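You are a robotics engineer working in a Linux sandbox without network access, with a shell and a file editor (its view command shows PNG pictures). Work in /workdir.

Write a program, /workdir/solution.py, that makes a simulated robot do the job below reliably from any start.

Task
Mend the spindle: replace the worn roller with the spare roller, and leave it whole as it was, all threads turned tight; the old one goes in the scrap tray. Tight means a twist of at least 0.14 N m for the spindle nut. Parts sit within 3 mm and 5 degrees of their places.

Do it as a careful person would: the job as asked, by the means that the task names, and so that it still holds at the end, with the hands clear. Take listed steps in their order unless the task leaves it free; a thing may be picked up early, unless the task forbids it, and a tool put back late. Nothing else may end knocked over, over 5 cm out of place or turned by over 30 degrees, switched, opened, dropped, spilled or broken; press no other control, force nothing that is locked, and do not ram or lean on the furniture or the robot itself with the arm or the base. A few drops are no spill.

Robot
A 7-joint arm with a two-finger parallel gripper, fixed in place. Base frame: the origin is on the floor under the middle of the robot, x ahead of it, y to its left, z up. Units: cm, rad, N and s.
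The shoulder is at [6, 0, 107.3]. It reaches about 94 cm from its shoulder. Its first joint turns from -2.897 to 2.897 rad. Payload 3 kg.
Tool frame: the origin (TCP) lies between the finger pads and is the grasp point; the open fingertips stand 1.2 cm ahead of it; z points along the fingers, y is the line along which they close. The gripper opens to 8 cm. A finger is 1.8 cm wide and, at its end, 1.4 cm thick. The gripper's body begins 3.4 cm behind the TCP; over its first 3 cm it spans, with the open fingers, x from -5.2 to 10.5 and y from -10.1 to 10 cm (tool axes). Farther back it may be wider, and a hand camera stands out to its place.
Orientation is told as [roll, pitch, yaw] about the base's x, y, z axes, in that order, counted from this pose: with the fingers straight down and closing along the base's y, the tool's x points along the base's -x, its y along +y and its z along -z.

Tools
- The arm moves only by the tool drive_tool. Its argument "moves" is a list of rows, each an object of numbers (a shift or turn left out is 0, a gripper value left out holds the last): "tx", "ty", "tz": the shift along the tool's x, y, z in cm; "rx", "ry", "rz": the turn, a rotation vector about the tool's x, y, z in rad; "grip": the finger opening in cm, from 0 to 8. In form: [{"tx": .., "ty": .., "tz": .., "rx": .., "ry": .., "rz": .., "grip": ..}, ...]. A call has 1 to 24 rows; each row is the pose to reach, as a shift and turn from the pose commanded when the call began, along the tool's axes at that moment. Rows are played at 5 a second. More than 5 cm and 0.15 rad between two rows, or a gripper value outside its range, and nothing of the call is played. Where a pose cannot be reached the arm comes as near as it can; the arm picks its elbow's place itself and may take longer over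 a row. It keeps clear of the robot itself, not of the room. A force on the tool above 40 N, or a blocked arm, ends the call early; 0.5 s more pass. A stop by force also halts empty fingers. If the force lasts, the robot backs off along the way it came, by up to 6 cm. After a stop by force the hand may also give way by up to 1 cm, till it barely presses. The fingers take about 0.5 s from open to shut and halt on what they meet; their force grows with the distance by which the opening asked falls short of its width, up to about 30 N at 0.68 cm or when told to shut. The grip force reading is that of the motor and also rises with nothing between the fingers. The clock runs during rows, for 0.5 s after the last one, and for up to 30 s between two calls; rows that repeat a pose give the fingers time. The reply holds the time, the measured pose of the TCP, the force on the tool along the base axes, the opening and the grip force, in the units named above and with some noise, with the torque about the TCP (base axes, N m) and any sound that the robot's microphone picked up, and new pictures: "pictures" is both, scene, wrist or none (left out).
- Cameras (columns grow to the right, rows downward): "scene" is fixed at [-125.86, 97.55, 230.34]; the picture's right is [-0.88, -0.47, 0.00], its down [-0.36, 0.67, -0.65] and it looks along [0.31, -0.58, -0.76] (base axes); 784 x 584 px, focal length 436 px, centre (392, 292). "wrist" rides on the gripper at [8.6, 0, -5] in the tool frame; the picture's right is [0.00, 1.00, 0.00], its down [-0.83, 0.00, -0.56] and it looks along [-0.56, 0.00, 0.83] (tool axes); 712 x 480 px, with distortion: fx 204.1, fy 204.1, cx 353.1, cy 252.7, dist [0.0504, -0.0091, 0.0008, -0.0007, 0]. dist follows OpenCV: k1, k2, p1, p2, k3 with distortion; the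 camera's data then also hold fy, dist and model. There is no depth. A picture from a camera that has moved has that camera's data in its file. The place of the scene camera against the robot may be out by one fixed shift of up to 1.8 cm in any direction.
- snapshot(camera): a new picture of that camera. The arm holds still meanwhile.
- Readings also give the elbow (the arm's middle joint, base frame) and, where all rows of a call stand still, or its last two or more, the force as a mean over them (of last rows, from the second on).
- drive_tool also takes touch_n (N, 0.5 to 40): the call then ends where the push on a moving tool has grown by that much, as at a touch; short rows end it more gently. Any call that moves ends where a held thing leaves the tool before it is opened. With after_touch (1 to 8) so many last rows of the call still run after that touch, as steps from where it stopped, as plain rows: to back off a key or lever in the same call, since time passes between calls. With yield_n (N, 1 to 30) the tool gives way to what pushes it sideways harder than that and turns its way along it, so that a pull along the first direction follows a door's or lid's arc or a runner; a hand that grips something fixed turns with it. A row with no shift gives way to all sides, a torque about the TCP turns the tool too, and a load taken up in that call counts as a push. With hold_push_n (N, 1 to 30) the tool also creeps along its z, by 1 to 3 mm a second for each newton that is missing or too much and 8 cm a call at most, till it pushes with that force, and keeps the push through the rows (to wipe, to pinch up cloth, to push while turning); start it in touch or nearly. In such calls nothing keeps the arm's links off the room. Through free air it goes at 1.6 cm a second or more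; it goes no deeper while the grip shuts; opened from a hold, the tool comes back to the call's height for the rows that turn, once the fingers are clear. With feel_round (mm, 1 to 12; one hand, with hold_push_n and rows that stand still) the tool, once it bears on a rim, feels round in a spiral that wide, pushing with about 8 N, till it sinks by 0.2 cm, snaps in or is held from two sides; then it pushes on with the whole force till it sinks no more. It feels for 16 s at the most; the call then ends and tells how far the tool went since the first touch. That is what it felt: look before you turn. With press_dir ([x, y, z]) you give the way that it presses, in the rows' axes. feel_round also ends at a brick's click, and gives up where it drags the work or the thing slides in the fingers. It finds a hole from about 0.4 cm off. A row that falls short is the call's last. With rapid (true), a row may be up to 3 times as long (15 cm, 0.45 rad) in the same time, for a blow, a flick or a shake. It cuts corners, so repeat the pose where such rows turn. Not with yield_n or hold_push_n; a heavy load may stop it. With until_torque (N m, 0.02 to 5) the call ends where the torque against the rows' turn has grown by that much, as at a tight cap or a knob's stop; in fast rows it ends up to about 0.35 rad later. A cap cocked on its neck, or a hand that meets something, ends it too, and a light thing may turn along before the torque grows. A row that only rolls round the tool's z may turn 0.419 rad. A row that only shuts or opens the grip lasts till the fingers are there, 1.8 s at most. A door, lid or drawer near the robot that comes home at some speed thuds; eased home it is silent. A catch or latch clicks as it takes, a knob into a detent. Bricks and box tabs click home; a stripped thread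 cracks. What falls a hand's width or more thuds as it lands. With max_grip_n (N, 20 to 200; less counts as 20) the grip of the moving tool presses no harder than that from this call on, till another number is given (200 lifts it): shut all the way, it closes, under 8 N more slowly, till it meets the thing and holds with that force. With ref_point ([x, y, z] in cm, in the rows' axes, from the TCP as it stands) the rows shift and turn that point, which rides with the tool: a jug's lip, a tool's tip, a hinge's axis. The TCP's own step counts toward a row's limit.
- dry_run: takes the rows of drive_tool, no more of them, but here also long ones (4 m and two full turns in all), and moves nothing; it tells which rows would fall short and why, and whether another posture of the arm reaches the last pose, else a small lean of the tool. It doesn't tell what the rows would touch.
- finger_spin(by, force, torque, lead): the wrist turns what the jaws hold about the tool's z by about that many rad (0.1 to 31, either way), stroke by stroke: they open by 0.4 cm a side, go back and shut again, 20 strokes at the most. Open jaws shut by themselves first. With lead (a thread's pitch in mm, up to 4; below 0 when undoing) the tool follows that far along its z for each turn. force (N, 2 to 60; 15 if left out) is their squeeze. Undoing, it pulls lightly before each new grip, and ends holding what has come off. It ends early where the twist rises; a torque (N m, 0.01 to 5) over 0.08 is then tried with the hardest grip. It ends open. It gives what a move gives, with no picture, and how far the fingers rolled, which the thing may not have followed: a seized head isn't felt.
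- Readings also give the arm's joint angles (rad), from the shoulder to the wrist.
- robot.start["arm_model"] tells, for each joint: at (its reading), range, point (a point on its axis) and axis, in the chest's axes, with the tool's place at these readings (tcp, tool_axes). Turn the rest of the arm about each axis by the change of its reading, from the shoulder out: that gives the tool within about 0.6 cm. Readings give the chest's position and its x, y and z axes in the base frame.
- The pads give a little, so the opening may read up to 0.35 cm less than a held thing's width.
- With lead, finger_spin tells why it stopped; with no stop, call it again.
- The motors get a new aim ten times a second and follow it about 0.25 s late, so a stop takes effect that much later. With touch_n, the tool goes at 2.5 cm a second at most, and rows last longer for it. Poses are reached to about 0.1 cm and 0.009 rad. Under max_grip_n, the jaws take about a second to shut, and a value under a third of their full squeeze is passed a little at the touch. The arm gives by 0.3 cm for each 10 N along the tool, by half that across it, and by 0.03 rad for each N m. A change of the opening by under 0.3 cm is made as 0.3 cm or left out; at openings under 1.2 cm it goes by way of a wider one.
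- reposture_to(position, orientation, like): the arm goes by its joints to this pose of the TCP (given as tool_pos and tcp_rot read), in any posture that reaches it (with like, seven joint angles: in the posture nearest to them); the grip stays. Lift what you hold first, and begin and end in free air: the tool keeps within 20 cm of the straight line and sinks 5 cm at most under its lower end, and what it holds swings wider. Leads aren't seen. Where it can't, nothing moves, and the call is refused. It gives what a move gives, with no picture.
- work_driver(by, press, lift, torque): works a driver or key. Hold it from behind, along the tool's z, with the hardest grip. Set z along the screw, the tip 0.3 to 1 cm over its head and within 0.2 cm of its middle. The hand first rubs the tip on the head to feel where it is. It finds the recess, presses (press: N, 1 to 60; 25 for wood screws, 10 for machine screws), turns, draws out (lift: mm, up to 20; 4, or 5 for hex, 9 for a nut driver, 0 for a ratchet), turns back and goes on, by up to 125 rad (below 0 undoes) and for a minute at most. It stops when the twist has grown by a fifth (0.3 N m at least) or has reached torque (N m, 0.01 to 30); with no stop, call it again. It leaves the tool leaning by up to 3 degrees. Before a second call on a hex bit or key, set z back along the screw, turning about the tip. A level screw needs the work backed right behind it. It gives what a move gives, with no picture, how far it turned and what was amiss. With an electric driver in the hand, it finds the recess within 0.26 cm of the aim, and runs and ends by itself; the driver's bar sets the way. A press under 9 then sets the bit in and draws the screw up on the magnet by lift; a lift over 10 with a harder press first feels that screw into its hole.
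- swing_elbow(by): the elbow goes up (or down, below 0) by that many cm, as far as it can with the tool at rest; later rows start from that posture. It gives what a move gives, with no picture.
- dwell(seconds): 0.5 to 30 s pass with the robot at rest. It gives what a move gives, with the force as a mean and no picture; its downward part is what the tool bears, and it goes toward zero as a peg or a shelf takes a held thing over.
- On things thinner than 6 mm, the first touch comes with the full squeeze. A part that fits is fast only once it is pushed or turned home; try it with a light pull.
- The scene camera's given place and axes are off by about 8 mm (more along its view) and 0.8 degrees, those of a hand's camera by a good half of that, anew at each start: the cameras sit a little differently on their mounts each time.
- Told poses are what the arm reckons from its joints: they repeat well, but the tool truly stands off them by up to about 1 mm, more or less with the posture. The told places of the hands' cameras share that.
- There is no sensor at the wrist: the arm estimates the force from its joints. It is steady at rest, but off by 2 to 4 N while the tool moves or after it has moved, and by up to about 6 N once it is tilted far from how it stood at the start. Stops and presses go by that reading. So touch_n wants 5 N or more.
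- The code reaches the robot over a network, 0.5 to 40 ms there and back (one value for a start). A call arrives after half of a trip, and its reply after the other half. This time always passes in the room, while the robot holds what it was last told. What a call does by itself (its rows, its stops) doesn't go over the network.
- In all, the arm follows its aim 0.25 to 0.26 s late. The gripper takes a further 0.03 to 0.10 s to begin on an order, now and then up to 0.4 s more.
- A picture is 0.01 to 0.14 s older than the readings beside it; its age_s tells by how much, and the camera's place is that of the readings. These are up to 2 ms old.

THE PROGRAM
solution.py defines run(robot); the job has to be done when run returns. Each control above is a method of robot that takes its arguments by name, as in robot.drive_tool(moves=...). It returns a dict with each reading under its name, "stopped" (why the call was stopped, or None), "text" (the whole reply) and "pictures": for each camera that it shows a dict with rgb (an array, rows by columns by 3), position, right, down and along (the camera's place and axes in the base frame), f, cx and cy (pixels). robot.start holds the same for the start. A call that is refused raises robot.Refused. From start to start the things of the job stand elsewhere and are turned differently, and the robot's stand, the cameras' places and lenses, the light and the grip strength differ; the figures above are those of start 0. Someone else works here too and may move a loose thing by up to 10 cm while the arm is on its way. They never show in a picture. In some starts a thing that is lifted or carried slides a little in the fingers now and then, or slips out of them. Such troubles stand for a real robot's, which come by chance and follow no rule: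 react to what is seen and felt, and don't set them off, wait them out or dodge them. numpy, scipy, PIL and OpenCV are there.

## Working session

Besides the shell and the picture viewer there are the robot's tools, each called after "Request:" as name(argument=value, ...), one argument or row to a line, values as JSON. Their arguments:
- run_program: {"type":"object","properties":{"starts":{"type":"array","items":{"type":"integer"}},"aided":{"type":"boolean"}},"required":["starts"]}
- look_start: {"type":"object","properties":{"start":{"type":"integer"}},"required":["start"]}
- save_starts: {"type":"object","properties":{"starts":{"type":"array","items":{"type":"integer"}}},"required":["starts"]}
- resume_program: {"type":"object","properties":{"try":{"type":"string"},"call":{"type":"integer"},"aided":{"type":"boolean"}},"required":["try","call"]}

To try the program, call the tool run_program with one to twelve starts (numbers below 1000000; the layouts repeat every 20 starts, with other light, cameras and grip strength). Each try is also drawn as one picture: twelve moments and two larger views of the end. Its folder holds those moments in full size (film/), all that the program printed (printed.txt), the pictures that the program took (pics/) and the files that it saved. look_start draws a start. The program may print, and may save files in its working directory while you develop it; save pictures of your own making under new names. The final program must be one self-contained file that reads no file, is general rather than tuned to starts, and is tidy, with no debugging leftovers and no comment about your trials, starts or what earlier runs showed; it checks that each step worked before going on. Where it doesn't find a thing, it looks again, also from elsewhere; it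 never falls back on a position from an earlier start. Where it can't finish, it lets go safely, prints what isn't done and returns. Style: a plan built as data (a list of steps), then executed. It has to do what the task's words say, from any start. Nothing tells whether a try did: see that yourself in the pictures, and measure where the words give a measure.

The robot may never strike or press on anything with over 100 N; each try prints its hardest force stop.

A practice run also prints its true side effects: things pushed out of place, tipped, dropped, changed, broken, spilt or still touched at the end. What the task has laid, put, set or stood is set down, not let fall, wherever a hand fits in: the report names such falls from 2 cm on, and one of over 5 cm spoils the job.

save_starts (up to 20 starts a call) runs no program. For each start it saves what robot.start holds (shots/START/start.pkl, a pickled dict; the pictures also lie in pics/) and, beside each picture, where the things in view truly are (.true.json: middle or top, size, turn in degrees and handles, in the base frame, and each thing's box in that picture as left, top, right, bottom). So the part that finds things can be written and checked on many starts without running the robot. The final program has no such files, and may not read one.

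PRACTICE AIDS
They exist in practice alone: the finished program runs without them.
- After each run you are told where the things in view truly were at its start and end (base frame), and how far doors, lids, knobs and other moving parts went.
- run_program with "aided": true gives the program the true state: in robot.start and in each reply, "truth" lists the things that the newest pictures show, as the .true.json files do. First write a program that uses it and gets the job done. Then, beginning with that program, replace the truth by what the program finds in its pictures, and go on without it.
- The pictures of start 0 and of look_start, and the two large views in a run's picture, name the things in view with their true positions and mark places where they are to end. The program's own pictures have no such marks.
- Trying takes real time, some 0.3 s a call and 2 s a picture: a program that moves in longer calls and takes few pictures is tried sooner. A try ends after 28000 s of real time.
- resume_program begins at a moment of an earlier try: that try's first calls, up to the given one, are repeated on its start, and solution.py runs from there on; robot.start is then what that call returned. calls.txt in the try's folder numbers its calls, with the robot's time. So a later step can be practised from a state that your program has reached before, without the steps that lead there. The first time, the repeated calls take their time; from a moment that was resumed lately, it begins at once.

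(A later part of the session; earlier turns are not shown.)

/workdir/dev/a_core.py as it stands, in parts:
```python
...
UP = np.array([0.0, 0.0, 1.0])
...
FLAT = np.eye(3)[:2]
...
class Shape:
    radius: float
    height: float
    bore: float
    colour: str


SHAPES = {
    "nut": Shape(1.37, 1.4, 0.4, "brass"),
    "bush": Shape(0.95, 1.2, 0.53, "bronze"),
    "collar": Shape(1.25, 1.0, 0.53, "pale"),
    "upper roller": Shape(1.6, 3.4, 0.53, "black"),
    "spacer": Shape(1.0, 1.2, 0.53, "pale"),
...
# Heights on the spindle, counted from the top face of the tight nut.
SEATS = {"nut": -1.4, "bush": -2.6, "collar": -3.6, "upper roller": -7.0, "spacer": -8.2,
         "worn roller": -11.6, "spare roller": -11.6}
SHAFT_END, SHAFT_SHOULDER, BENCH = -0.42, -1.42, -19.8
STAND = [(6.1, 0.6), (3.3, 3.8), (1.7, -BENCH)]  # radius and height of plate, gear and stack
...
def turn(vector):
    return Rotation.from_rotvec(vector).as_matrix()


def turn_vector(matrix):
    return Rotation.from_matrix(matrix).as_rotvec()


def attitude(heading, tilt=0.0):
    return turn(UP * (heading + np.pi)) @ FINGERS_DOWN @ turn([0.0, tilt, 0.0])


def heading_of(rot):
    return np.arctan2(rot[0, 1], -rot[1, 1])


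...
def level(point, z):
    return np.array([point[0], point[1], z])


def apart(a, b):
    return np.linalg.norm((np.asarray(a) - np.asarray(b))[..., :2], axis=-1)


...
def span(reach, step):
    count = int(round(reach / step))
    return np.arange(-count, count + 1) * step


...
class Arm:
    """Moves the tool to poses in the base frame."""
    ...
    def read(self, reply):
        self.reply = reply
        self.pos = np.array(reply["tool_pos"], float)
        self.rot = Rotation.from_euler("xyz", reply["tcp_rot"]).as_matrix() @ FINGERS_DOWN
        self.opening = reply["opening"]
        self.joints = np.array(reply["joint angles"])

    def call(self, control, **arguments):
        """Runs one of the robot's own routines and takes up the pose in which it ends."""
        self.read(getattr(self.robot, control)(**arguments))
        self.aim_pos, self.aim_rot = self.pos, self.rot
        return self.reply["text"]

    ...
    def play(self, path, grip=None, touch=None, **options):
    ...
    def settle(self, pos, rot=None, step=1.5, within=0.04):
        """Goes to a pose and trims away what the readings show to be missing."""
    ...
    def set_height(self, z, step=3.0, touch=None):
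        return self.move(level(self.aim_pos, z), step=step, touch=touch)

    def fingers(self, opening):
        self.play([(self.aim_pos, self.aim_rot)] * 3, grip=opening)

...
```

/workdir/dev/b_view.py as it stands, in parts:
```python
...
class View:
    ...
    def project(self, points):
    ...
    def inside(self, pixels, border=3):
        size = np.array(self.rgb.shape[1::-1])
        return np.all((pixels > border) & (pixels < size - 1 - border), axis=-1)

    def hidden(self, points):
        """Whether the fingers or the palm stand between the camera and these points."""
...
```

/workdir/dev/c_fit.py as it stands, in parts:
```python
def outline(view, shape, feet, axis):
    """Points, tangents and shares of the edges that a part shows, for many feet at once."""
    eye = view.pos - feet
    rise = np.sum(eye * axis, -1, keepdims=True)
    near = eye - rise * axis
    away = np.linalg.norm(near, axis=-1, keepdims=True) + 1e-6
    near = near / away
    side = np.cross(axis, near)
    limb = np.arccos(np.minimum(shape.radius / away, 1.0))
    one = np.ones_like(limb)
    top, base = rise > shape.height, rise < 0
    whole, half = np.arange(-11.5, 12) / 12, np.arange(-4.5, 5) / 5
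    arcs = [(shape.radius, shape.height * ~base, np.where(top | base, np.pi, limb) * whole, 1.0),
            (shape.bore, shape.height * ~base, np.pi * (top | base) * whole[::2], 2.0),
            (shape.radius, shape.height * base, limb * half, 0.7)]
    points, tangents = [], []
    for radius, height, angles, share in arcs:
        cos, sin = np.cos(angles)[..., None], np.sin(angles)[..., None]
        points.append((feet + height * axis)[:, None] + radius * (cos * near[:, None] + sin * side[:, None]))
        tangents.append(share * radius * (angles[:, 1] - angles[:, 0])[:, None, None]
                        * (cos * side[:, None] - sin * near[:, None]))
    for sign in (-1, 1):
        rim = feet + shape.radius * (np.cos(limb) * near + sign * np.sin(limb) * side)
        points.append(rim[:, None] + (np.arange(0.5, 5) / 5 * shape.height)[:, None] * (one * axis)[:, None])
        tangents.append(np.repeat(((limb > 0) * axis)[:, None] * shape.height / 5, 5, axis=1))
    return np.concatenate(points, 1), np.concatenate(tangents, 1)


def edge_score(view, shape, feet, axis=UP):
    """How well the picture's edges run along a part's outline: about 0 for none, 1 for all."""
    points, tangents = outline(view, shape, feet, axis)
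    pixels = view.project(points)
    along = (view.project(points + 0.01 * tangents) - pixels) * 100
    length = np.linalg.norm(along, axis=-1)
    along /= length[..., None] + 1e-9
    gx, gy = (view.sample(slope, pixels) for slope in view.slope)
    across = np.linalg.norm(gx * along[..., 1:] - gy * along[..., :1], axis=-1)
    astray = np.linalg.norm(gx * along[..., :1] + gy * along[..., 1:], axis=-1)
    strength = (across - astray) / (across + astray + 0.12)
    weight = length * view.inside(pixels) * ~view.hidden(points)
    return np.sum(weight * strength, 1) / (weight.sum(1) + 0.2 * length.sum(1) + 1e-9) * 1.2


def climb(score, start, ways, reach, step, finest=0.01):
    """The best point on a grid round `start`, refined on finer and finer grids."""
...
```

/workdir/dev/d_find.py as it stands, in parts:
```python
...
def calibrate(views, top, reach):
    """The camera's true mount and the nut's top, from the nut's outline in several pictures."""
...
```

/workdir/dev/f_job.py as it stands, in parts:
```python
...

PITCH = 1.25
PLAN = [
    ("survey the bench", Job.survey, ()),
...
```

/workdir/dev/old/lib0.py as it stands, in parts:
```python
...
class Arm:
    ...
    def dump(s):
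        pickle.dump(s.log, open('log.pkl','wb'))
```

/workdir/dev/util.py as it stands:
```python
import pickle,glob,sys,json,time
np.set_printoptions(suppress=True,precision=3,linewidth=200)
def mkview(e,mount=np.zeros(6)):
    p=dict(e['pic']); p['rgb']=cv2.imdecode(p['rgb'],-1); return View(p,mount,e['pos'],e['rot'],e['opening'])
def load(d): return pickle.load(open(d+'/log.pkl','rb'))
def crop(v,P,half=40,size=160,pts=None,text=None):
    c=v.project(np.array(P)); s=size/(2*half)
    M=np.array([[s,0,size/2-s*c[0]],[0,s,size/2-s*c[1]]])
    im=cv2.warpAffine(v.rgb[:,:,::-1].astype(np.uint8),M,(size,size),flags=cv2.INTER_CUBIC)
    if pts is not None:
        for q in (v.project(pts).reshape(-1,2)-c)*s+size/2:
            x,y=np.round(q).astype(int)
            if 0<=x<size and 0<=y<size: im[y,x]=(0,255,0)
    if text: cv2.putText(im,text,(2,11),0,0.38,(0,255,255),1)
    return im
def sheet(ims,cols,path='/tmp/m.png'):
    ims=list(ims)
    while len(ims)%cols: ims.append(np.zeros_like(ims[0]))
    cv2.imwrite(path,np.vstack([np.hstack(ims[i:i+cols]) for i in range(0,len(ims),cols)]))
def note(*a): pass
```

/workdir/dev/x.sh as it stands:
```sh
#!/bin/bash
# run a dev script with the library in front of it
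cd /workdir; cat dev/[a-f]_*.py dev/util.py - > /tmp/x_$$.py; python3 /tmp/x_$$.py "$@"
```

```bash
cd /workdir; cut -c1-420 runs/011_start0/notes.txt
```

```text
c12 p5 t19 calibrated [42.61 35.48 93.73] 5 5 [-0.02 0.06 -0.19 0.01 -0.00 -0.00]
c29 p13 t41 calibrated [42.61 35.50 93.88] 13 13 [0.03 -0.09 -0.41 -0.00 -0.00 -0.00]
c32 p13 t48 felt [42.61 35.50 93.90] [42.61 35.50 93.88]
c33 p13 t49 spare 0.747 [51.51 26.69 74.10] tray [32.09 45.95 74.10]
c35 p14 t53 refit spare roller 0.772 [0.01 -0.06 0.00]
c41 p14 t59 closed nut 2.730 29.800 [-0.40 -0.60 1.50] [0.76 0.08 0.01 2.35 -0.01 0.71 -2.09]
c42 p14 t124 unscrew [42.58 35.52 94.28] 4.210 time: 124.3
tool_pos: [42.58, 35.52, 94.28]
tcp_rot: [-0.003, 0.005, -2.196]
wrist_force: [-0.4, 1.8, 1.2]
mean force: [-0.43, 1.77, 1.17]
wrist_torque: [-0.15, 0.0, -0.03]
opening: 4.21
grasp_force: 0.1
joint angles: [0.386, 0.075, 0.384, 2.347, -0.037, 0.721, -3.292]
elbow: [14.11, 6.58, 138.2]
ch
c43 p14 t194 unscrew [42.57 35.54 94.66] 4.210 time: 194.0
tool_pos: [42.57, 35.54, 94.66]
tcp_rot: [-0.005, 0.002, -2.197]
wrist_force: [0.1, -0.4, 1.6]
mean force: [0.09, -0.37, 1.56]
wrist_torque: [0.1, 0.04, -0.07]
opening: 4.21
grasp_force: 0.0
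joint angles: [0.278, 0.075, 0.49, 2.34, -0.044, 0.735, -3.285]
elbow: [14.21, 6.42, 138.29]
ches
c44 p14 t250 EVENT finger_spin it has come off its thread and is still held [42.52 35.47 95.27] []
c44 p14 t250 unscrew [42.52 35.47 95.27] 2.730 time: 249.7
tool_pos: [42.52, 35.47, 95.27]
tcp_rot: [0.002, -0.007, -2.194]
wrist_force: [-1.1, -0.6, 0.1]
wrist_torque: [0.07, -0.12, -0.11]
opening: 2.73
grasp_force: 29.5
joint angles: [0.258, 0.063, 0.513, 2.334, -0.049, 0.759, -3.283]
elbow: [13.81, 6.29, 138.39]
chest position: [-0.01, -0.01,
c45 p14 t251 choose nut 4.847 [36.67 20.48 75.51] -1.049
c47 p15 t254 hold nut 0.348 [0.36 -0.01 -0.00] [0.30 0.00 1.41]
c49 p15 t265 set down nut [0.02 -0.04 0.07] [-0.30 0.70 0.60]
c52 p16 t267 refit nut 0.600 [-0.14 0.11 0.00]
c57 p17 t274 refit nut 0.713 [-0.08 0.02 0.00]
c57 p17 t274 refit spare roller 0.769 [-0.01 -0.04 0.00]
c63 p17 t280 closed bush 1.720 30.300 [-1.00 -0.80 0.90] [0.71 0.10 0.06 2.35 -0.01 0.69 -2.08]
c64 p18 t280 hold bush 0.221 [0.30 0.03 0.00] [0.27 0.03 1.43]
c65 p18 t282 choose bush 4.969 [28.84 27.96 75.53] -0.635
c67 p19 t285 hold bush 0.475 [-0.07 -0.00 0.00] [0.20 0.03 1.43]
c69 p19 t296 set down bush [0.05 0.00 0.03] [-1.00 -0.40 1.80]
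c72 p20 t298 refit bush 0.649 [-0.11 0.01 0.00]
c75 p21 t302 refit nut 0.720 [-0.05 0.02 0.00]
c75 p21 t302 refit bush 0.653 [0.01 0.00 0.00]
c75 p21 t302 refit spare roller 0.771 [0.05 -0.06 0.00]
c80 p21 t308 closed collar 2.460 30.000 [-0.30 0.00 1.30] [0.71 0.12 0.06 2.36 -0.01 0.66 -2.08]
c81 p22 t308 hold collar 0.225 [0.27 -0.07 0.00] [0.26 -0.05 1.45]
c82 p22 t311 choose collar 5.923 [43.85 17.44 75.55] -0.421
c84 p23 t314 hold collar 0.465 [-0.06 0.11 -0.00] [0.20 0.06 1.45]
c86 p23 t325 set down collar [0.06 0.03 -0.01] [-1.10 -0.40 0.20]
c89 p24 t327 refit collar 0.630 [-0.02 0.03 0.00]
c92 p25 t331 refit nut 0.720 [-0.06 0.04 0.00]
c92 p25 t331 refit bush 0.641 [0.03 -0.01 0.00]
c92 p25 t331 refit collar 0.776 [-0.17 0.09 0.00]
c92 p25 t331 refit spare roller 0.761 [0.03 -0.03 0.00]
c98 p25 t339 closed upper roller 3.120 29.900 [0.20 0.00 0.60] [0.66 0.15 0.11 2.36 -0.03 0.63 -2.08]
c99 p26 t339 hold upper roller 0.301 [0.29 0.07 0.00] [0.22 0.04 3.53]
c100 p26 t343 choose upper roller 5.850 [22.89 35.53 77.63] -1.055
c102 p27 t345 hold upper roller 0.529 [-0.04 -0.06 -0.00] [0.18 -0.01 3.53]
c104 p27 t356 set down upper roller [-0.00 0.07 0.02] [-1.40 -0.20 0.90]
c107 p28 t359 refit upper roller 0.737 [-0.14 -0.02 0.00]
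c112 p29 t365 refit nut 0.723 [-0.07 0.07 0.00]
c112 p29 t365 refit collar 0.774 [-0.20 0.08 0.00]
c112 p29 t365 refit spare roller 0.746 [-0.02 -0.02 0.00]
c116 p29 t372 closed spacer 1.830 29.500 [0.10 0.70 0.90] [0.90 0.23 0.02 2.40 -1.40 0.74 -0.74]
c117 p30 t372 hold spacer 0.229 [0.04 0.09 0.04] [-1.00 0.06 1.39]
c118 p30 t377 choose spacer 8.389 [51.83 17.32 75.79] -3.985
c121 p31 t385 hold spacer 0.280 [-0.05 -0.10 -0.05] [-1.05 -0.04 1.34]
c123 p31 t396 set down spacer [-0.02 0.06 -0.05] [-0.60 0.50 1.70]
c126 p32 t398 refit spacer 0.723 [0.06 -0.01 0.00]
c131 p33 t406 refit nut 0.710 [-0.05 0.11 0.00]
c131 p33 t406 refit collar 0.766 [-0.19 0.12 0.00]
c131 p33 t406 refit spacer 0.685 [0.08 0.11 0.00]
c131 p33 t406 refit spare roller 0.751 [0.00 0.03 0.00]
c137 p33 t415 closed worn roller 3.120 30.000 [-0.70 0.50 0.60] [0.91 0.28 -0.00 2.39 -1.44 0.72 -0.69]
c138 p34 t415 hold worn roller 0.312 [0.12 0.12 0.12] [-2.01 0.12 2.51]
c140 p34 t422 choose worn roller 5.207 [32.25 46.19 77.72] -0.840
c142 p35 t424 refit nut 0.663 [-0.11 0.11 0.00]
c142 p35 t424 refit bush 0.657 [-0.09 0.03 0.00]
c142 p35 t424 refit collar 0.723 [-0.22 0.14 0.00]
c142 p35 t424 choose worn roller 5.207 [32.05 46.32 77.72] -0.840
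c144 p36 t430 refit nut 0.704 [-0.13 0.18 0.00]
c144 p36 t430 refit collar 0.546 [-0.31 0.25 0.00]
c144 p36 t430 choose worn roller 5.207 [31.95 46.27 77.72] -0.840
c146 p36 t436 set down worn roller [0.00 -0.08 0.18] [-0.50 0.70 1.60]
c149 p37 t439 refit worn roller 0.709 [-0.15 0.05 0.00]
c149 p37 t439 choose spare roller 5.824 [51.71 26.63 77.33] -3.987
c153 p38 t448 refit nut 0.689 [-0.06 -0.01 0.00]
c153 p38 t448 refit bush 0.697 [0.01 -0.10 0.00]
c153 p38 t448 refit collar 0.758 [-0.18 -0.04 0.00]
c153 p38 t448 refit upper roller 0.660 [0.08 -0.12 0.00]
c153 p38 t448 refit spare roller 0.808 [-0.03 -0.10 0.00]
c153 p38 t448 choose spare roller 5.824 [51.71 26.63 77.33] -3.987
c155 p39 t455 refit spare roller 0.772 [-0.03 -0.08 0.00]
c159 p39 t460 closed spare roller 3.040 29.400 [0.10 0.40 1.90] [0.58 0.79 -0.24 1.74 0.64 1.38 0.30]
c160 p40 t460 hold spare roller 0.602 [0.02 -0.05 0.02] [-2.14 -0.04 2.51]
c164 p41 t471 hold spare roller 0.491 [0.03 0.07 0.03] [-2.11 0.03 2.54]
c169 p41 t477 threaded spare roller [-0.04 -0.06 0.00] [-0.20 0.80 0.30] 0.077
c171 p41 t484 seated spare roller -0.030 [0.60 1.80 1.90]
c175 p42 t488 on spindle spare roller [0.46 -0.04 -0.02] [-0.07 -0.08 -0.23]
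c175 p42 t488 choose spacer -5 [51.85 17.33 75.80] -3.985
c178 p43 t496 refit nut 0.674 [-0.09 -0.02 0.00]
c178 p43 t496 refit bush 0.643 [-0.03 -0.16 0.00]
c178 p43 t496 refit collar 0.707 [-0.20 -0.03 0.00]
c178 p43 t496 refit upper roller 0.705 [0.05 -0.17 0.00]
c178 p43 t496 refit spacer 0.841 [0.05 -0.05 0.00]
c178 p43 t496 choose spacer -5 [51.85 17.33 75.80] -3.985
c180 p44 t505 refit spacer 0.732 [0.01 0.01 0.00]
c185 p44 t510 closed spacer 1.790 30.100 [0.10 -0.60 1.40] [0.51 0.76 -0.33 1.88 0.70 1.32 0.21]
c186 p45 t510 hold spacer 0.523 [-0.01 -0.02 -0.01] [-1.07 -0.01 1.34]
c190 p46 t521 hold spacer 0.431 [0.09 0.02 0.09] [-0.98 0.01 1.42]
c194 p46 t527 threaded spacer [-0.03 -0.01 0.00] [-0.80 0.40 0.90] 0.044
c196 p46 t531 seated spacer -0.020 [-0.10 0.40 1.30]
c200 p47 t536 on spindle spacer [0.51 0.19 0.22] [0.14 -0.02 0.19]
c200 p47 t536 choose upper roller -5 [22.95 35.61 77.65] -1.055
c202 p48 t538 refit nut 0.778 [-0.12 0.01 0.00]
c202 p48 t538 refit bush 0.669 [-0.11 -0.07 0.00]
c202 p48 t538 refit upper roller 0.732 [-0.07 -0.02 0.00]
c202 p48 t538 choose upper roller -5 [22.95 35.61 77.65] -1.055
c204 p49 t545 refit upper roller 0.731 [0.03 0.02 0.00]
c210 p49 t551 closed upper roller 3.120 30.800 [-0.80 1.00 0.50] [1.06 0.29 0.05 2.71 -0.09 0.13 -2.02]
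c211 p50 t551 hold upper roller 0.525 [0.08 0.03 -0.00] [0.09 0.04 3.49]
c214 p51 t558 hold upper roller 0.513 [0.04 -0.04 -0.00] [0.13 0.01 3.49]
c219 p51 t563 peck upper roller [-0.01 0.03 -0.00] -0.350 [-0.50 0.20 2.20]
c225 p51 t570 threaded upper roller [0.02 -0.14 0.00] [2.50 1.50 3.40] -0.087
c227 p51 t574 seated upper roller 0.000 [3.70 1.60 3.30]
c231 p52 t578 on spindle upper roller [0.46 -0.06 -0.03] [-0.11 -0.02 -0.30]
c231 p52 t578 choose collar -5 [44.09 17.44 75.52] -0.419
c233 p53 t580 refit nut 0.674 [-0.03 -0.02 0.00]
c233 p53 t580 refit bush 0.707 [0.02 -0.20 0.00]
c233 p53 t580 refit collar 0.656 [-0.13 -0.02 0.00]
c233 p53 t580 choose collar -5 [44.09 17.44 75.52] -0.419
c235 p54 t588 refit collar 0.623 [-0.03 0.02 0.00]
c239 p54 t592 closed collar 2.460 30.100 [0.70 -0.40 1.40] [0.59 0.41 -0.10 2.60 0.28 0.15 -2.93]
c240 p55 t592 hold collar 0.460 [0.07 0.01 -0.00] [0.10 0.01 1.38]
c243 p56 t599 hold collar 0.383 [-0.07 0.04 -0.00] [0.04 0.05 1.38]
c248 p56 t605 peck collar [-0.00 0.05 0.00] -1.399 [-0.50 0.00 1.60]
c251 p56 t608 peck collar [-0.01 -0.05 -0.00] -1.429 [0.00 -0.30 0.60]
c257 p56 t614 threaded collar [0.12 0.02 0.00] [-0.80 -0.20 1.20] -0.086
c259 p56 t617 seated collar -0.029 [-0.60 0.90 0.60]
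c263 p57 t620 on spindle collar [0.42 0.20 0.20] [0.21 -0.01 0.02]
c263 p57 t620 choose bush -4.693 [28.99 28.00 75.55] -0.633
c265 p58 t622 refit nut 0.793 [-0.10 0.02 0.00]
c265 p58 t622 refit bush 0.628 [-0.09 -0.06 0.00]
c265 p58 t622 choose bush -4.392 [28.99 28.00 75.55] -0.633
c267 p59 t630 refit bush 0.658 [0.02 -0.01 0.00]
c274 p59 t637 closed bush 1.720 30.300 [-0.20 0.70 1.30] [0.89 0.34 0.00 2.78 0.03 0.02 -2.54]
c275 p60 t637 hold bush 0.474 [-0.03 -0.01 -0.00] [-0.09 0.08 1.38]
c278 p61 t643 hold bush 0.433 [0.13 -0.09 0.00] [0.04 -0.00 1.38]
c283 p61 t650 threaded bush [0.07 -0.01 0.00] [3.00 -0.70 1.00] -0.084
c284 p61 t652 seated bush -0.049 [1.70 -2.90 1.90]
c288 p62 t655 on spindle bush [0.46 0.15 0.01] [-0.24 0.04 -0.25]
c288 p62 t655 choose nut -5 [36.82 20.41 75.55] -1.045
c290 p63 t656 refit nut 0.671 [-0.13 -0.04 0.00]
c290 p63 t656 choose nut -5 [36.82 20.41 75.55] -1.045
c292 p64 t665 refit nut 0.608 [-0.02 -0.01 0.00]
c297 p64 t670 closed nut 2.730 29.700 [-0.90 -0.50 -0.20] [0.63 0.34 -0.01 2.76 0.16 0.04 -2.22]
c298 p65 t670 hold nut 0.428 [0.02 -0.05 0.00] [0.05 -0.04 1.43]
c301 p66 t676 hold nut 0.376 [0.04 0.01 -0.00] [0.09 -0.03 1.43]
c306 p66 t681 nut on -0.570 [0.30 0.30 0.80]
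c307 p66 t742 screw -1.009 [42.57 35.51 94.32] 4.210 time: 742.4
tool_pos: [42.57, 35.51, 94.32]
tcp_rot: [0.002, 0.009, -0.99]
wrist_force: [-1.6, 0.0, 0.5]
mean force: [-1.54, 0.03, 0.48]
wrist_torque: [0.0, -0.17, 0.02]
opening: 4.21
grasp_force: 0.1
joint angles: [0.571, 0.072, 0.199, 2.346, -0.009, 0.723, 1.765]
elbow: [13.79, 7.0, 138.2]
chest position: [-0.01, -0.01, 107.31]
chest axes: [[1.0, 0.0, 0.0], [0.0, 1.0, 0.0], [0.0, 0.0, 1.0]]
fing
c308 p66 t818 EVENT finger_spin the twist at the wrist rose to the torque asked for [42.58 35.52 93.89] []
c308 p66 t818 screw -1.441 [42.58 35.52 93.89] 4.210 time: 818.4
tool_pos: [42.58, 35.52, 93.89]
tcp_rot: [0.007, -0.017, 0.413]
wrist_force: [0.0, 0.4, -0.2]
mean force: [-0.09, 0.41, -0.18]
wrist_torque: [0.0, 0.01, 0.01]
opening: 4.21
grasp_force: 0.2
joint angles: [0.422, 0.079, 0.347, 2.36, -0.042, 0.691, 0.386]
elbow: [14.2, 6.69, 138.21]
chest position: [-0.01, -0.01, 107.31]
chest axes: [[1.0, 0.0, 0.0], [0.0, 1.0, 0.0], [0.0, 0.0, 1.0]]
fin
c314 p67 t826 on spindle nut [0.53 0.53 0.31] [-0.08 0.04 -0.08]
```

```bash
cd /workdir; tail -3 runs/011_start0/calls.txt | cut -c1-300; grep -n finger_spin runs/011_start0/calls.txt | cut -c1-400; cat >> dev/util.py <<'EOF'
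NAMES={'nut':'spindle nut','bush':'bronze bush','collar':'steel collar','upper roller':'rubber roller','spacer':'nylon spacer','worn roller':'worn roller','spare roller':'spare roller'}
def true_of(e,name,near):
    c=[t for t in e['truth'] or [] if t['name']==NAMES[name] and 'centre' in t]
    return min(c,key=lambda t:np.linalg.norm(np.array(t['centre'])-near)) if c else None
def overlay(v,shape,foot,axis,half=50,size=260,text=None):
    P=outline(v,shape,foot[None],axis)[0][0]; h=v.hidden(P); c=foot+axis*shape.height*0.6
    im=crop(v,c,half,size,None,text); s=size/(2*half)
    for q,hh in zip((v.project(P)-v.project(c))*s+size/2,h):
        cv2.circle(im,tuple(np.round(q).astype(int).tolist()),1,(0,0,255) if hh else (0,255,0),-1)
    return im
EOF
dev/x.sh <<'EOF'
L=load('runs/011_start0')['log']; ims=[]
for i,e in enumerate(L):
    if e['tag']!='check_hold': continue
    v=mkview(e,e['mount']); n=e['held']; _,f,a=e['parts'][n]; ax=e['rot']@a; sh=SHAPES[n]
    g,s=climb(lambda F:edge_score(v,sh,F,ax),e['pos']+e['rot']@f,FLAT,0.5,0.04,0.005)
    t=true_of(e,n,g); err=(g+ax*sh.height/2-t['centre'])@attitude(heading_of(e['rot'])) if t else np.zeros(3)
    ims.append(overlay(v,sh,g,ax,50,250,f'{i} {s:.2f} {err.round(2)} t{t and t["tilt"]}'))
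sheet(ims,6)
EOF
```

```text
313 826.5 s drive_tool
314 826.5 s snapshot
315 827.8 s drive_tool
42:42 124.3 s finger_spin
43:43 194.0 s finger_spin
44:44 249.7 s finger_spin
307:307 742.4 s finger_spin
308:308 818.4 s finger_spin
```

View /tmp/m.png

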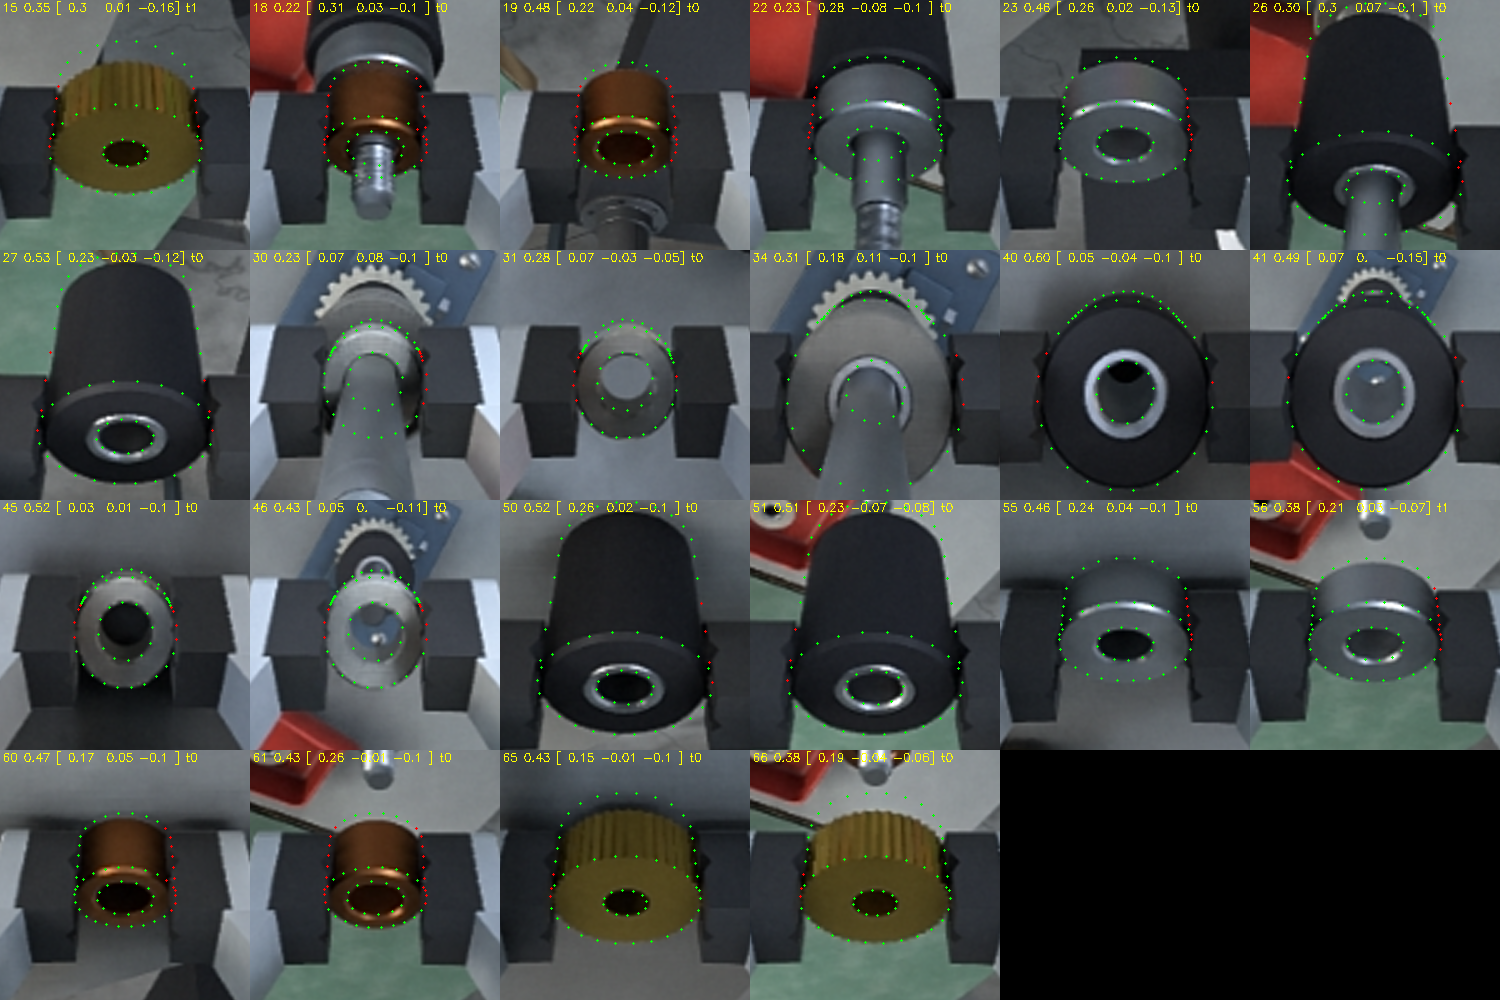

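```bash
cd /workdir; dev/x.sh <<'EOF'
M=pickle.load(open('dev/mounts.pkl','rb'))
VS=[]
for d in sorted(glob.glob('runs/010_*'))[::2]:
    D=load(d); m,f=M[d]; VS+=[(mkview(e,m),f+1.4*UP) for e in D['log'][4:]]
def sc(r,h,b):
    sh=Shape(r,h,b,'brass'); return np.mean([climb(lambda F:edge_score(v,sh,F),t-h*UP,FLAT,0.1,0.03,0.01)[1] for v,t in VS])
print('h',[(h,round(sc(1.37,h,.4),3)) for h in (.8,.9,.95,1.0,1.05,1.1,1.2,1.4)])
print('r',[(r,round(sc(r,1.0,.4),3)) for r in (1.32,1.34,1.36,1.38,1.4,1.42)])
print('b',[(b,round(sc(1.37,1.0,b),3)) for b in (.36,.38,.4,.42,.44)])
L=load('runs/011_start0')['log']
for i in (5,9,15,16,19,40,50):
    e=L[i]; v=mkview(e); print(i,(v.pos-e['pos'])@e['rot'], turn_vector(e['rot'].T@v.rot), e['pic']['age_s'])
EOF
```

```text
h [(0.8, np.float64(0.526)), (0.9, np.float64(0.531)), (0.95, np.float64(0.532)), (1.0, np.float64(0.532)), (1.05, np.float64(0.53)), (1.1, np.float64(0.525)), (1.2, np.float64(0.513)), (1.4, np.float64(0.499))]
r [(1.32, np.float64(0.516)), (1.34, np.float64(0.528)), (1.36, np.float64(0.533)), (1.38, np.float64(0.53)), (1.4, np.float64(0.52)), (1.42, np.float64(0.5))]
b [(0.36, np.float64(0.501)), (0.38, np.float64(0.516)), (0.4, np.float64(0.532)), (0.42, np.float64(0.546)), (0.44, np.float64(0.553))]
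5 [ 8.659 -0.001 -5.054] [-0.467 -0.467  1.518] 0.022
9 [ 8.672 -0.    -5.077] [-0.468 -0.466  1.519] 0.049
15 [ 8.648  0.007 -5.067] [-0.467 -0.465  1.518] 0.03
16 [ 8.654 -0.023 -5.06 ] [-0.468 -0.466  1.518] 0.03
19 [ 8.622  0.028 -5.06 ] [-0.468 -0.466  1.519] 0.044
40 [ 8.611 -0.029 -5.052] [-0.467 -0.469  1.518] 0.044
50 [ 8.629  0.012 -5.06 ] [-0.467 -0.466  1.518] 0.05
```

```bash
cd /workdir; python3 - <<'EOF'
p='/workdir/dev/a_core.py'
s=open(p).read()
s=s.replace("    colour: str\n","    colour: str\n    neck: float = 0.0  # height of a slimmer boss at the foot\n")
s=s.replace('Shape(1.37, 1.4, 0.4, "brass")','Shape(1.36, 1.4, 0.44, "brass", 0.42)')
open(p,'w').write(s)
p='/workdir/dev/c_fit.py'
s=open(p).read()
s=s.replace('''    eye = view.pos - feet
''','''    feet, length = feet + shape.neck * axis, shape.height - shape.neck
    eye = view.pos - feet
''')
a=s.index("    top, base ="); b=s.index("def edge_score")
s=s[:a]+s[a:b].replace("shape.height","length")+s[b:]
open(p,'w').write(s)
EOF
dev/x.sh <<'EOF'
M={}
for d in sorted(glob.glob('runs/010_*')):
    D=load(d); n=D['n']; V=[mkview(e) for e in D['log'][1:]]
    m,top,c=calibrate(V,n,1.3); M[d]=(m,top-1.4*UP); print(d[-7:],(top-n).round(3),c,m[:3].round(2))
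pickle.dump(M,open('dev/mounts.pkl','wb'))
L=load('runs/011_start0')['log']
V=[mkview(e) for e in L[1:14]]; m,top,c=calibrate(V,L[14]['top'],1.3); print(m,top)
for name in SHAPES:
    sh=SHAPES[name]; VS=[]
    for e in L[14:]:
        st,f,a=e['parts'][name]
        if st=='hand' and e['tag']=='check_hold' and e['pos'][2]>95: VS.append((mkview(e,m),e['pos']+e['rot']@f,e['rot']@a))
        if st in('bench','tray') and apart(f,e['pos'])<3 and e['pos'][2]<85: VS.append((mkview(e,m),f,a))
    def sc(**k):
        s=replace(sh,**k); return np.mean([climb(lambda F:edge_score(v,s,F,a),f-(s.height-sh.height)*UP,FLAT,0.4,0.04,0.01)[1] for v,f,a in VS])
    out=f'{name} {len(VS)}'
    for k,ds in (('radius',span(.1,.02)),('height',span(.3,.05)),('bore',span(.12,.02))):
        ss=[sc(**{k:getattr(sh,k)+x}) for x in ds]; out+=f' {k} {getattr(sh,k)+ds[np.argmax(ss)]:.2f} ({max(ss):.2f})'
    print(out)
EOF
```

```text
_start0 [-0.007 -0.004  0.087] 11 [ 0.05 -0.08 -0.41]
start11 [0.014 0.046 0.129] 12 [ 0.07 -0.09  0.56]
start13 [0.064 0.023 0.04 ] 11 [ 0.47  0.23 -0.53]
start15 [-0.003 -0.033  0.075] 11 [ 0.41 -0.46  0.17]
start16 [ 0.023 -0.003  0.078] 11 [ 0.52 -0.58  0.13]
_start2 [-0.068  0.008  0.028] 12 [0.33 0.14 0.19]
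_start4 [-0.094  0.058 -0.02 ] 12 [0.29 0.12 0.38]
_start6 [-0.001 -0.035  0.11 ] 11 [-0.11  0.34 -0.2 ]
_start7 [-0.035  0.02   0.19 ] 12 [ 0.37  0.15 -0.51]
_start9 [-0.104  0.05  -0.043] 11 [-0.23 -0.15  0.44]
[ 0.016 -0.078 -0.404 -0.003 -0.004 -0.002] [42.61  35.497 93.865]
nut 4 radius 1.32 (0.51) height 1.35 (0.49) bore 0.42 (0.49)
bush 4 radius 0.85 (0.52) height 1.00 (0.56) bore 0.49 (0.52)
collar 4 radius 1.23 (0.48) height 0.85 (0.51) bore 0.51 (0.48)
upper roller 4 radius 1.56 (0.60) height 3.10 (0.62) bore 0.51 (0.58)
spacer 4 radius 0.98 (0.51) height 0.90 (0.51) bore 0.53 (0.50)
worn roller 1 radius 1.54 (0.64) height 3.10 (0.61) bore 0.51 (0.61)
spare roller 2 radius 1.58 (0.59) height 3.10 (0.58) bore 0.55 (0.59)
```

```bash
cd /workdir; sed -i 's/"bush": Shape(0.95/"bush": Shape(0.9/' dev/a_core.py; dev/x.sh <<'EOF'
L=load('runs/011_start0')['log']
V=[mkview(e) for e in L[1:14]]; m,top,c=calibrate(V,L[14]['top'],1.3); print(m,top)
for i in (7,9,12,14,67):
    e=L[i]; v=mkview(e,m); f,s=climb(lambda F:edge_score(v,SHAPES['nut'],F),top-1.4*UP,FLAT,0.4,0.04,0.005)
    print(i,(e['pos']-top).round(1),((f+1.4*UP-top)@attitude(heading_of(e['rot']))).round(3),round(s,2))
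for name in SHAPES:
    sh=SHAPES[name]; VS=[]
    for i,e in enumerate(L):
        if not e['parts']: continue
        st,f,a=e['parts'][name]; v=None
        if st=='bench':
            v=mkview(e,m)
            if v.inside(v.project(f),20) and not v.hidden(f):
                g,s=climb(lambda F:edge_score(v,sh,F),f,FLAT,0.5,0.04,0.005)
                if s>0.45: VS.append((v,v.project(g+sh.height*UP),g)); t=true_of(e,name,f) or t
    if not VS: continue
    r=least_squares(lambda x:np.concatenate([v.project(x)-p for v,p,_ in VS]),VS[0][2]+sh.height*UP,loss='soft_l1',f_scale=.3)
    print(name,len(VS),'foot',(r.x-sh.height*UP).round(2),t['centre'],t['foot_top_z'],'rms',r.fun.std().round(2))
EOF
```

```text
[ 0.016 -0.078 -0.404 -0.003 -0.004 -0.002] [42.61  35.497 93.865]
7 [ 5.9 -2.4  3.3] [ 0.007 -0.002  0.   ] 0.53
9 [-0.1 -0.   2.8] [0.008 0.008 0.   ] 0.5
12 [-1.9  0.5  3.4] [ 0.025 -0.023  0.   ] 0.6
14 [ 0.  -0.   3.9] [-0.007  0.012  0.   ] 0.5
67 [ 0.9 -0.3  3.9] [-0.029 -0.028  0.   ] 0.51
nut 44 foot [36.72 20.42 73.99] [36.7, 20.4, 74.7] [74.0, 75.4] rms 0.31
bush 28 foot [28.86 27.93 73.92] [28.8, 27.9, 74.6] [74.0, 75.2] rms 0.3
collar 25 foot [43.91 17.44 73.96] [43.9, 17.5, 74.5] [74.0, 75.0] rms 0.25
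upper roller 9 foot [22.87 35.59 73.98] [22.8, 35.6, 75.7] [74.0, 77.4] rms 0.42
spacer 8 foot [51.71 17.43 74.01] [51.7, 17.4, 74.6] [74.0, 75.2] rms 0.32
spare roller 21 foot [51.52 26.63 74.01] [51.5, 26.6, 75.7] [74.0, 77.4] rms 0.7
```

```bash
cd /workdir; python3 - <<'EOF'
p='/workdir/dev/a_core.py'
s=open(p).read()
s=s.replace('Shape(1.36, 1.4, 0.44, "brass", 0.42)','Shape(1.36, 1.45, 0.44, "brass", 0.45)')
s=s.replace('''SEATS = {"nut": -1.4, "bush": -2.6, "collar": -3.6, "upper roller": -7.0, "spacer": -8.2,
         "worn roller": -11.6, "spare roller": -11.6}
SHAFT_END, SHAFT_SHOULDER, BENCH = -0.42, -1.42, -19.8''','''SEATS = {"nut": -1.45, "bush": -2.68, "collar": -3.68, "upper roller": -7.07, "spacer": -8.27,
         "worn roller": -11.67, "spare roller": -11.67}
SHAFT_END, SHAFT_SHOULDER, BENCH = -0.46, -1.48, -19.87
PITCH = 1.25  # mm''')
open(p,'w').write(s)
p='/workdir/dev/f_job.py'
s=open(p).read()
s=s.replace("PITCH = 1.25\nPLAN","PLAN")
open(p,'w').write(s)
EOF
cat > dev/t1.py <<'EOF'
def run(robot):
    arm=Arm(robot)
    def show(t): print(arm.pos, round(heading_of(arm.rot),3), arm.joints[6], '|', arm.reply['stopped'], '|', t.split('chest axes')[1].split('\n',1)[-1][:500].replace('\n',' '))
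    t=arm.call("finger_spin", by=20.0, lead=1.25, force=30.0, torque=0.25); show(t)
    for tq in (0.25,0.35,0.5):
        t=arm.call("finger_spin", by=2.0, lead=1.25, force=30.0, torque=tq); show(t)
        o=robot.snapshot(camera='wrist'); print([(x['yaw'],x['foot_top_z']) for x in o['truth'] if x['name']=='spindle nut'])
    arm.fingers(0)
    for k in range(14):
        arm.play([(arm.aim_pos, turn(-UP*0.02)@arm.aim_rot)]*3)
        o=robot.snapshot(camera='wrist') if k%3==0 else None
        print(round(heading_of(arm.rot),3), arm.reply['wrist_torque'][2], o and [(x['yaw']) for x in o['truth'] if x['name']=='spindle nut'], end='; ')
EOF
cat dev/a_core.py dev/t1.py > solution.py
```

```text
(no output)
```

Request:
resume_program(
  try="011_start0",
  call=307,
  aided=true,
)

```text
start 0: the program ran to its end; ended at 880 s after 27 calls; force stops 0; side effects: sp nut is still touched; picture: runs/012_start0/film.png
truly, at the start (base frame, cm): rubber roller middle [42.6, 35.5, 79.3], turned -45.0 degrees; nylon spacer middle [42.6, 35.5, 81.6], turned -45.0 degrees; spare roller middle [51.5, 26.6, 75.7], turned -125.0 degrees; nylon spacer middle [42.6, 35.5, 86.2], turned -45.0 degrees; rubber roller middle [42.6, 35.5, 88.5], turned -45.0 degrees; steel collar middle [42.6, 35.5, 90.7], turned -45.0 degrees; bronze bush middle [42.6, 35.5, 91.8], turned -45.0 degrees; spindle nut middle [42.6, 35.5, 93.1], turned -45.0 degrees; worn roller middle [42.6, 35.5, 83.9], turned -45.0 degrees; scrap tray top [32.0, 46.1, 74.4], turned -45.0 degrees; jotter middle [59.5, 3.7, 74.8], turned -42.0 degrees
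truly, at the end (base frame, cm): rubber roller middle [42.6, 35.5, 79.3], turned -45.0 degrees; spare roller middle [42.5, 35.5, 83.9], turned 57.0 degrees; nylon spacer middle [42.5, 35.5, 86.2], turned -41.0 degrees; rubber roller middle [42.6, 35.5, 88.5], turned -46.0 degrees; steel collar middle [42.6, 35.5, 90.7], turned -48.0 degrees; bronze bush middle [42.5, 35.5, 91.8], turned -39.0 degrees; spindle nut middle [42.6, 35.5, 93.1], turned 137.0 degrees; worn roller middle [31.7, 46.1, 76.1], turned -18.0 degrees; scrap tray top [32.0, 46.1, 74.4], turned -45.0 degrees; scrap tray middle [32.0, 46.1, 75.5], turned -45.0 degrees; leaflet middle [63.4, 47.7, 87.3], turned -53.0 degrees; diary middle [67.9, 12.0, 74.8], turned -47.0 degrees; jotter middle [59.5, 3.7, 74.8], turned -42.0 degrees
truly, parts that move: brown mailer left inner wall turns from 90 (shut) to 0 (open) degrees: 0 at the start, 0 to 0 on the way, 0 at the end; brown mailer left wall top turns from 90 (shut) to 0 (open) degrees: 0 at the start, 0 to 0 on the way, 0 at the end; brown mailer left outer wall turns from 90 (shut) to 0 (open) degrees: -0 at the start, -0 to -0 on the way, -0 at the end
[42.59 35.52 93.88] -2.728 0.386 | the twist at the wrist rose to the torque asked for | fingers rolled: 17.837 strokes: 8 stopped: the twist at the wrist rose to the torque asked for
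[42.59 35.52 93.89] -2.858 0.522 | the twist at the wrist rose to the torque asked for | fingers rolled: 0.035 strokes: 2 stopped: the twist at the wrist rose to the torque asked for
[(139.0, [92.4, 93.8])]
[42.6  35.52 93.9 ] -3.135 0.803 | the twist at the wrist rose to the torque asked for | fingers rolled: 0.035 strokes: 2 stopped: the twist at the wrist rose to the torque asked for
[(137.0, [92.4, 93.8])]
[42.56 35.52 93.91] -3.009 0.682 | None | fingers rolled: 2.007 strokes: 3
[(137.0, [92.4, 93.8])]
-3.027 0.09 [137.0]; -3.046 0.04 None; -3.062 0.17 None; -3.083 0.21 [137.0]; -3.1 0.23 None; -3.117 0.31 None; -3.132 0.36 [137.0]; 3.13 0.52 None; 3.105 0.4 None; 3.092 0.41 [137.0]; 3.063 0.34 None; 3.048 0.32 None; 3.027 0.38 [137.0]; 3.004 0.37 None;
```

```bash
cd /workdir; cat > dev/t1.py <<'EOF'
def run(robot):
    arm=Arm(robot)
    def show(t): print(arm.pos, round(heading_of(arm.rot),3), arm.opening, '|', arm.reply['stopped'], '|', t.split('chest axes')[1].split('\n',1)[-1][:300].replace('\n',' '))
    def nut():
        o=robot.snapshot(camera='wrist'); return [(x['centre'],x['yaw'],x['tilt']) for x in o['truth'] if x['name']=='spindle nut']
    p0=arm.pos.copy(); rot=attitude(heading_of(arm.rot)); X=rot[:,0]; Y=rot[:,1]; print(p0,nut())
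    for a,b in [(-.3,0),(-.2,0),(-.1,0),(0,0),(.1,0),(.2,0),(.3,0),(.4,0),(.5,0),(.1,.1),(.1,.2),(.1,.3),(.1,.4)]:
        arm.settle(level(p0+a*X+b*Y,95.25),rot,within=.025)
        arm.set_height(94.2,step=.1,touch=8); print((a,b),((arm.pos-p0)@rot)[:2].round(2),arm.pos[2],end='; ')
        if b<.4: arm.set_height(95.25)
    print()
    for i in range(2):
        show(arm.call("finger_spin", by=7.0, lead=1.25, force=30.0, torque=0.25)); print(nut())
EOF
cat dev/a_core.py dev/t1.py > solution.py
```

```text
(no output)
```

Request:
resume_program(
  try="011_start0",
  call=300,
  aided=true,
)

```text
start 0: the program ran to its end; ended at 768 s after 79 calls; force stops 0; side effects: sp nut on the floor; picture: runs/013_start0/film.png
truly, at the start (base frame, cm): rubber roller middle [42.6, 35.5, 79.3], turned -45.0 degrees; nylon spacer middle [42.6, 35.5, 81.6], turned -45.0 degrees; spare roller middle [51.5, 26.6, 75.7], turned -125.0 degrees; nylon spacer middle [42.6, 35.5, 86.2], turned -45.0 degrees; rubber roller middle [42.6, 35.5, 88.5], turned -45.0 degrees; steel collar middle [42.6, 35.5, 90.7], turned -45.0 degrees; bronze bush middle [42.6, 35.5, 91.8], turned -45.0 degrees; spindle nut middle [42.6, 35.5, 93.1], turned -45.0 degrees; worn roller middle [42.6, 35.5, 83.9], turned -45.0 degrees; scrap tray top [32.0, 46.1, 74.4], turned -45.0 degrees; jotter middle [59.5, 3.7, 74.8], turned -42.0 degrees
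truly, at the end (base frame, cm): rubber roller middle [42.6, 35.5, 79.3], turned -45.0 degrees; spare roller middle [42.5, 35.5, 83.9], turned 57.0 degrees; rubber roller middle [42.6, 35.5, 88.5], turned -46.0 degrees; steel collar middle [42.6, 35.5, 90.7], turned -48.0 degrees; bronze bush middle [42.6, 35.5, 91.8], turned -40.0 degrees; worn roller middle [31.7, 46.1, 76.1], turned -18.0 degrees; scrap tray top [32.0, 46.1, 74.4], turned -45.0 degrees; scrap tray middle [32.0, 46.1, 75.5], turned -45.0 degrees; leaflet middle [63.4, 47.7, 87.3], turned -53.0 degrees; diary middle [67.9, 12.0, 74.8], turned -47.0 degrees; jotter middle [59.5, 3.7, 74.8], turned -42.0 degrees
truly, parts that move: brown mailer left inner wall turns from 90 (shut) to 0 (open) degrees: 0 at the start, 0 to 0 on the way, 0 at the end; brown mailer left wall top turns from 90 (shut) to 0 (open) degrees: 0 at the start, 0 to 0 on the way, 0 at the end; brown mailer left outer wall turns from 90 (shut) to 0 (open) degrees: -0 at the start, -0 to -0 on the way, -0 at the end
[42.6  35.51 96.71] [([42.5, 35.5, 95.9], 136.0, 0)]
(-0.3, 0) [-0.24  0.05] 94.97; (-0.2, 0) [-0.2   0.06] 94.98; (-0.1, 0) [-0.01  0.  ] 94.77; (0, 0) [-0.01  0.01] 94.82; (0.1, 0) [-0.    0.02] 94.84; (0.2, 0) [ 0.23 -0.01] 95.08; (0.3, 0) [ 0.3  -0.06] 95.06; (0.4, 0) [ 0.38 -0.01] 95.07; (0.5, 0) [ 0.54 -0.01] 95.08; (0.1, 0.1) [0.12 0.14] 95.08; (0.1, 0.2) [0.08 0.12] 95.07; (0.1, 0.3) [0.15 0.28] 95.07; (0.1, 0.4) [0.11 0.42] 95.09; 
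[42.58 35.03 94.8 ] -0.985 0.0 | the grip shut on nothing | heard: thud, thud, thud fingers rolled: 3.84 strokes: 2 stopped: the grip shut on nothing
[([-101.8, -124.6, 1.4], 40.0, 90)]
[42.58 35.03 94.8 ] -0.985 0.0 | the jaws are shut, and hold nothing | fingers rolled: 0.0 strokes: 0 stopped: the jaws are shut, and hold nothing
[([-101.8, -124.6, 1.4], 40.0, 90)]
```

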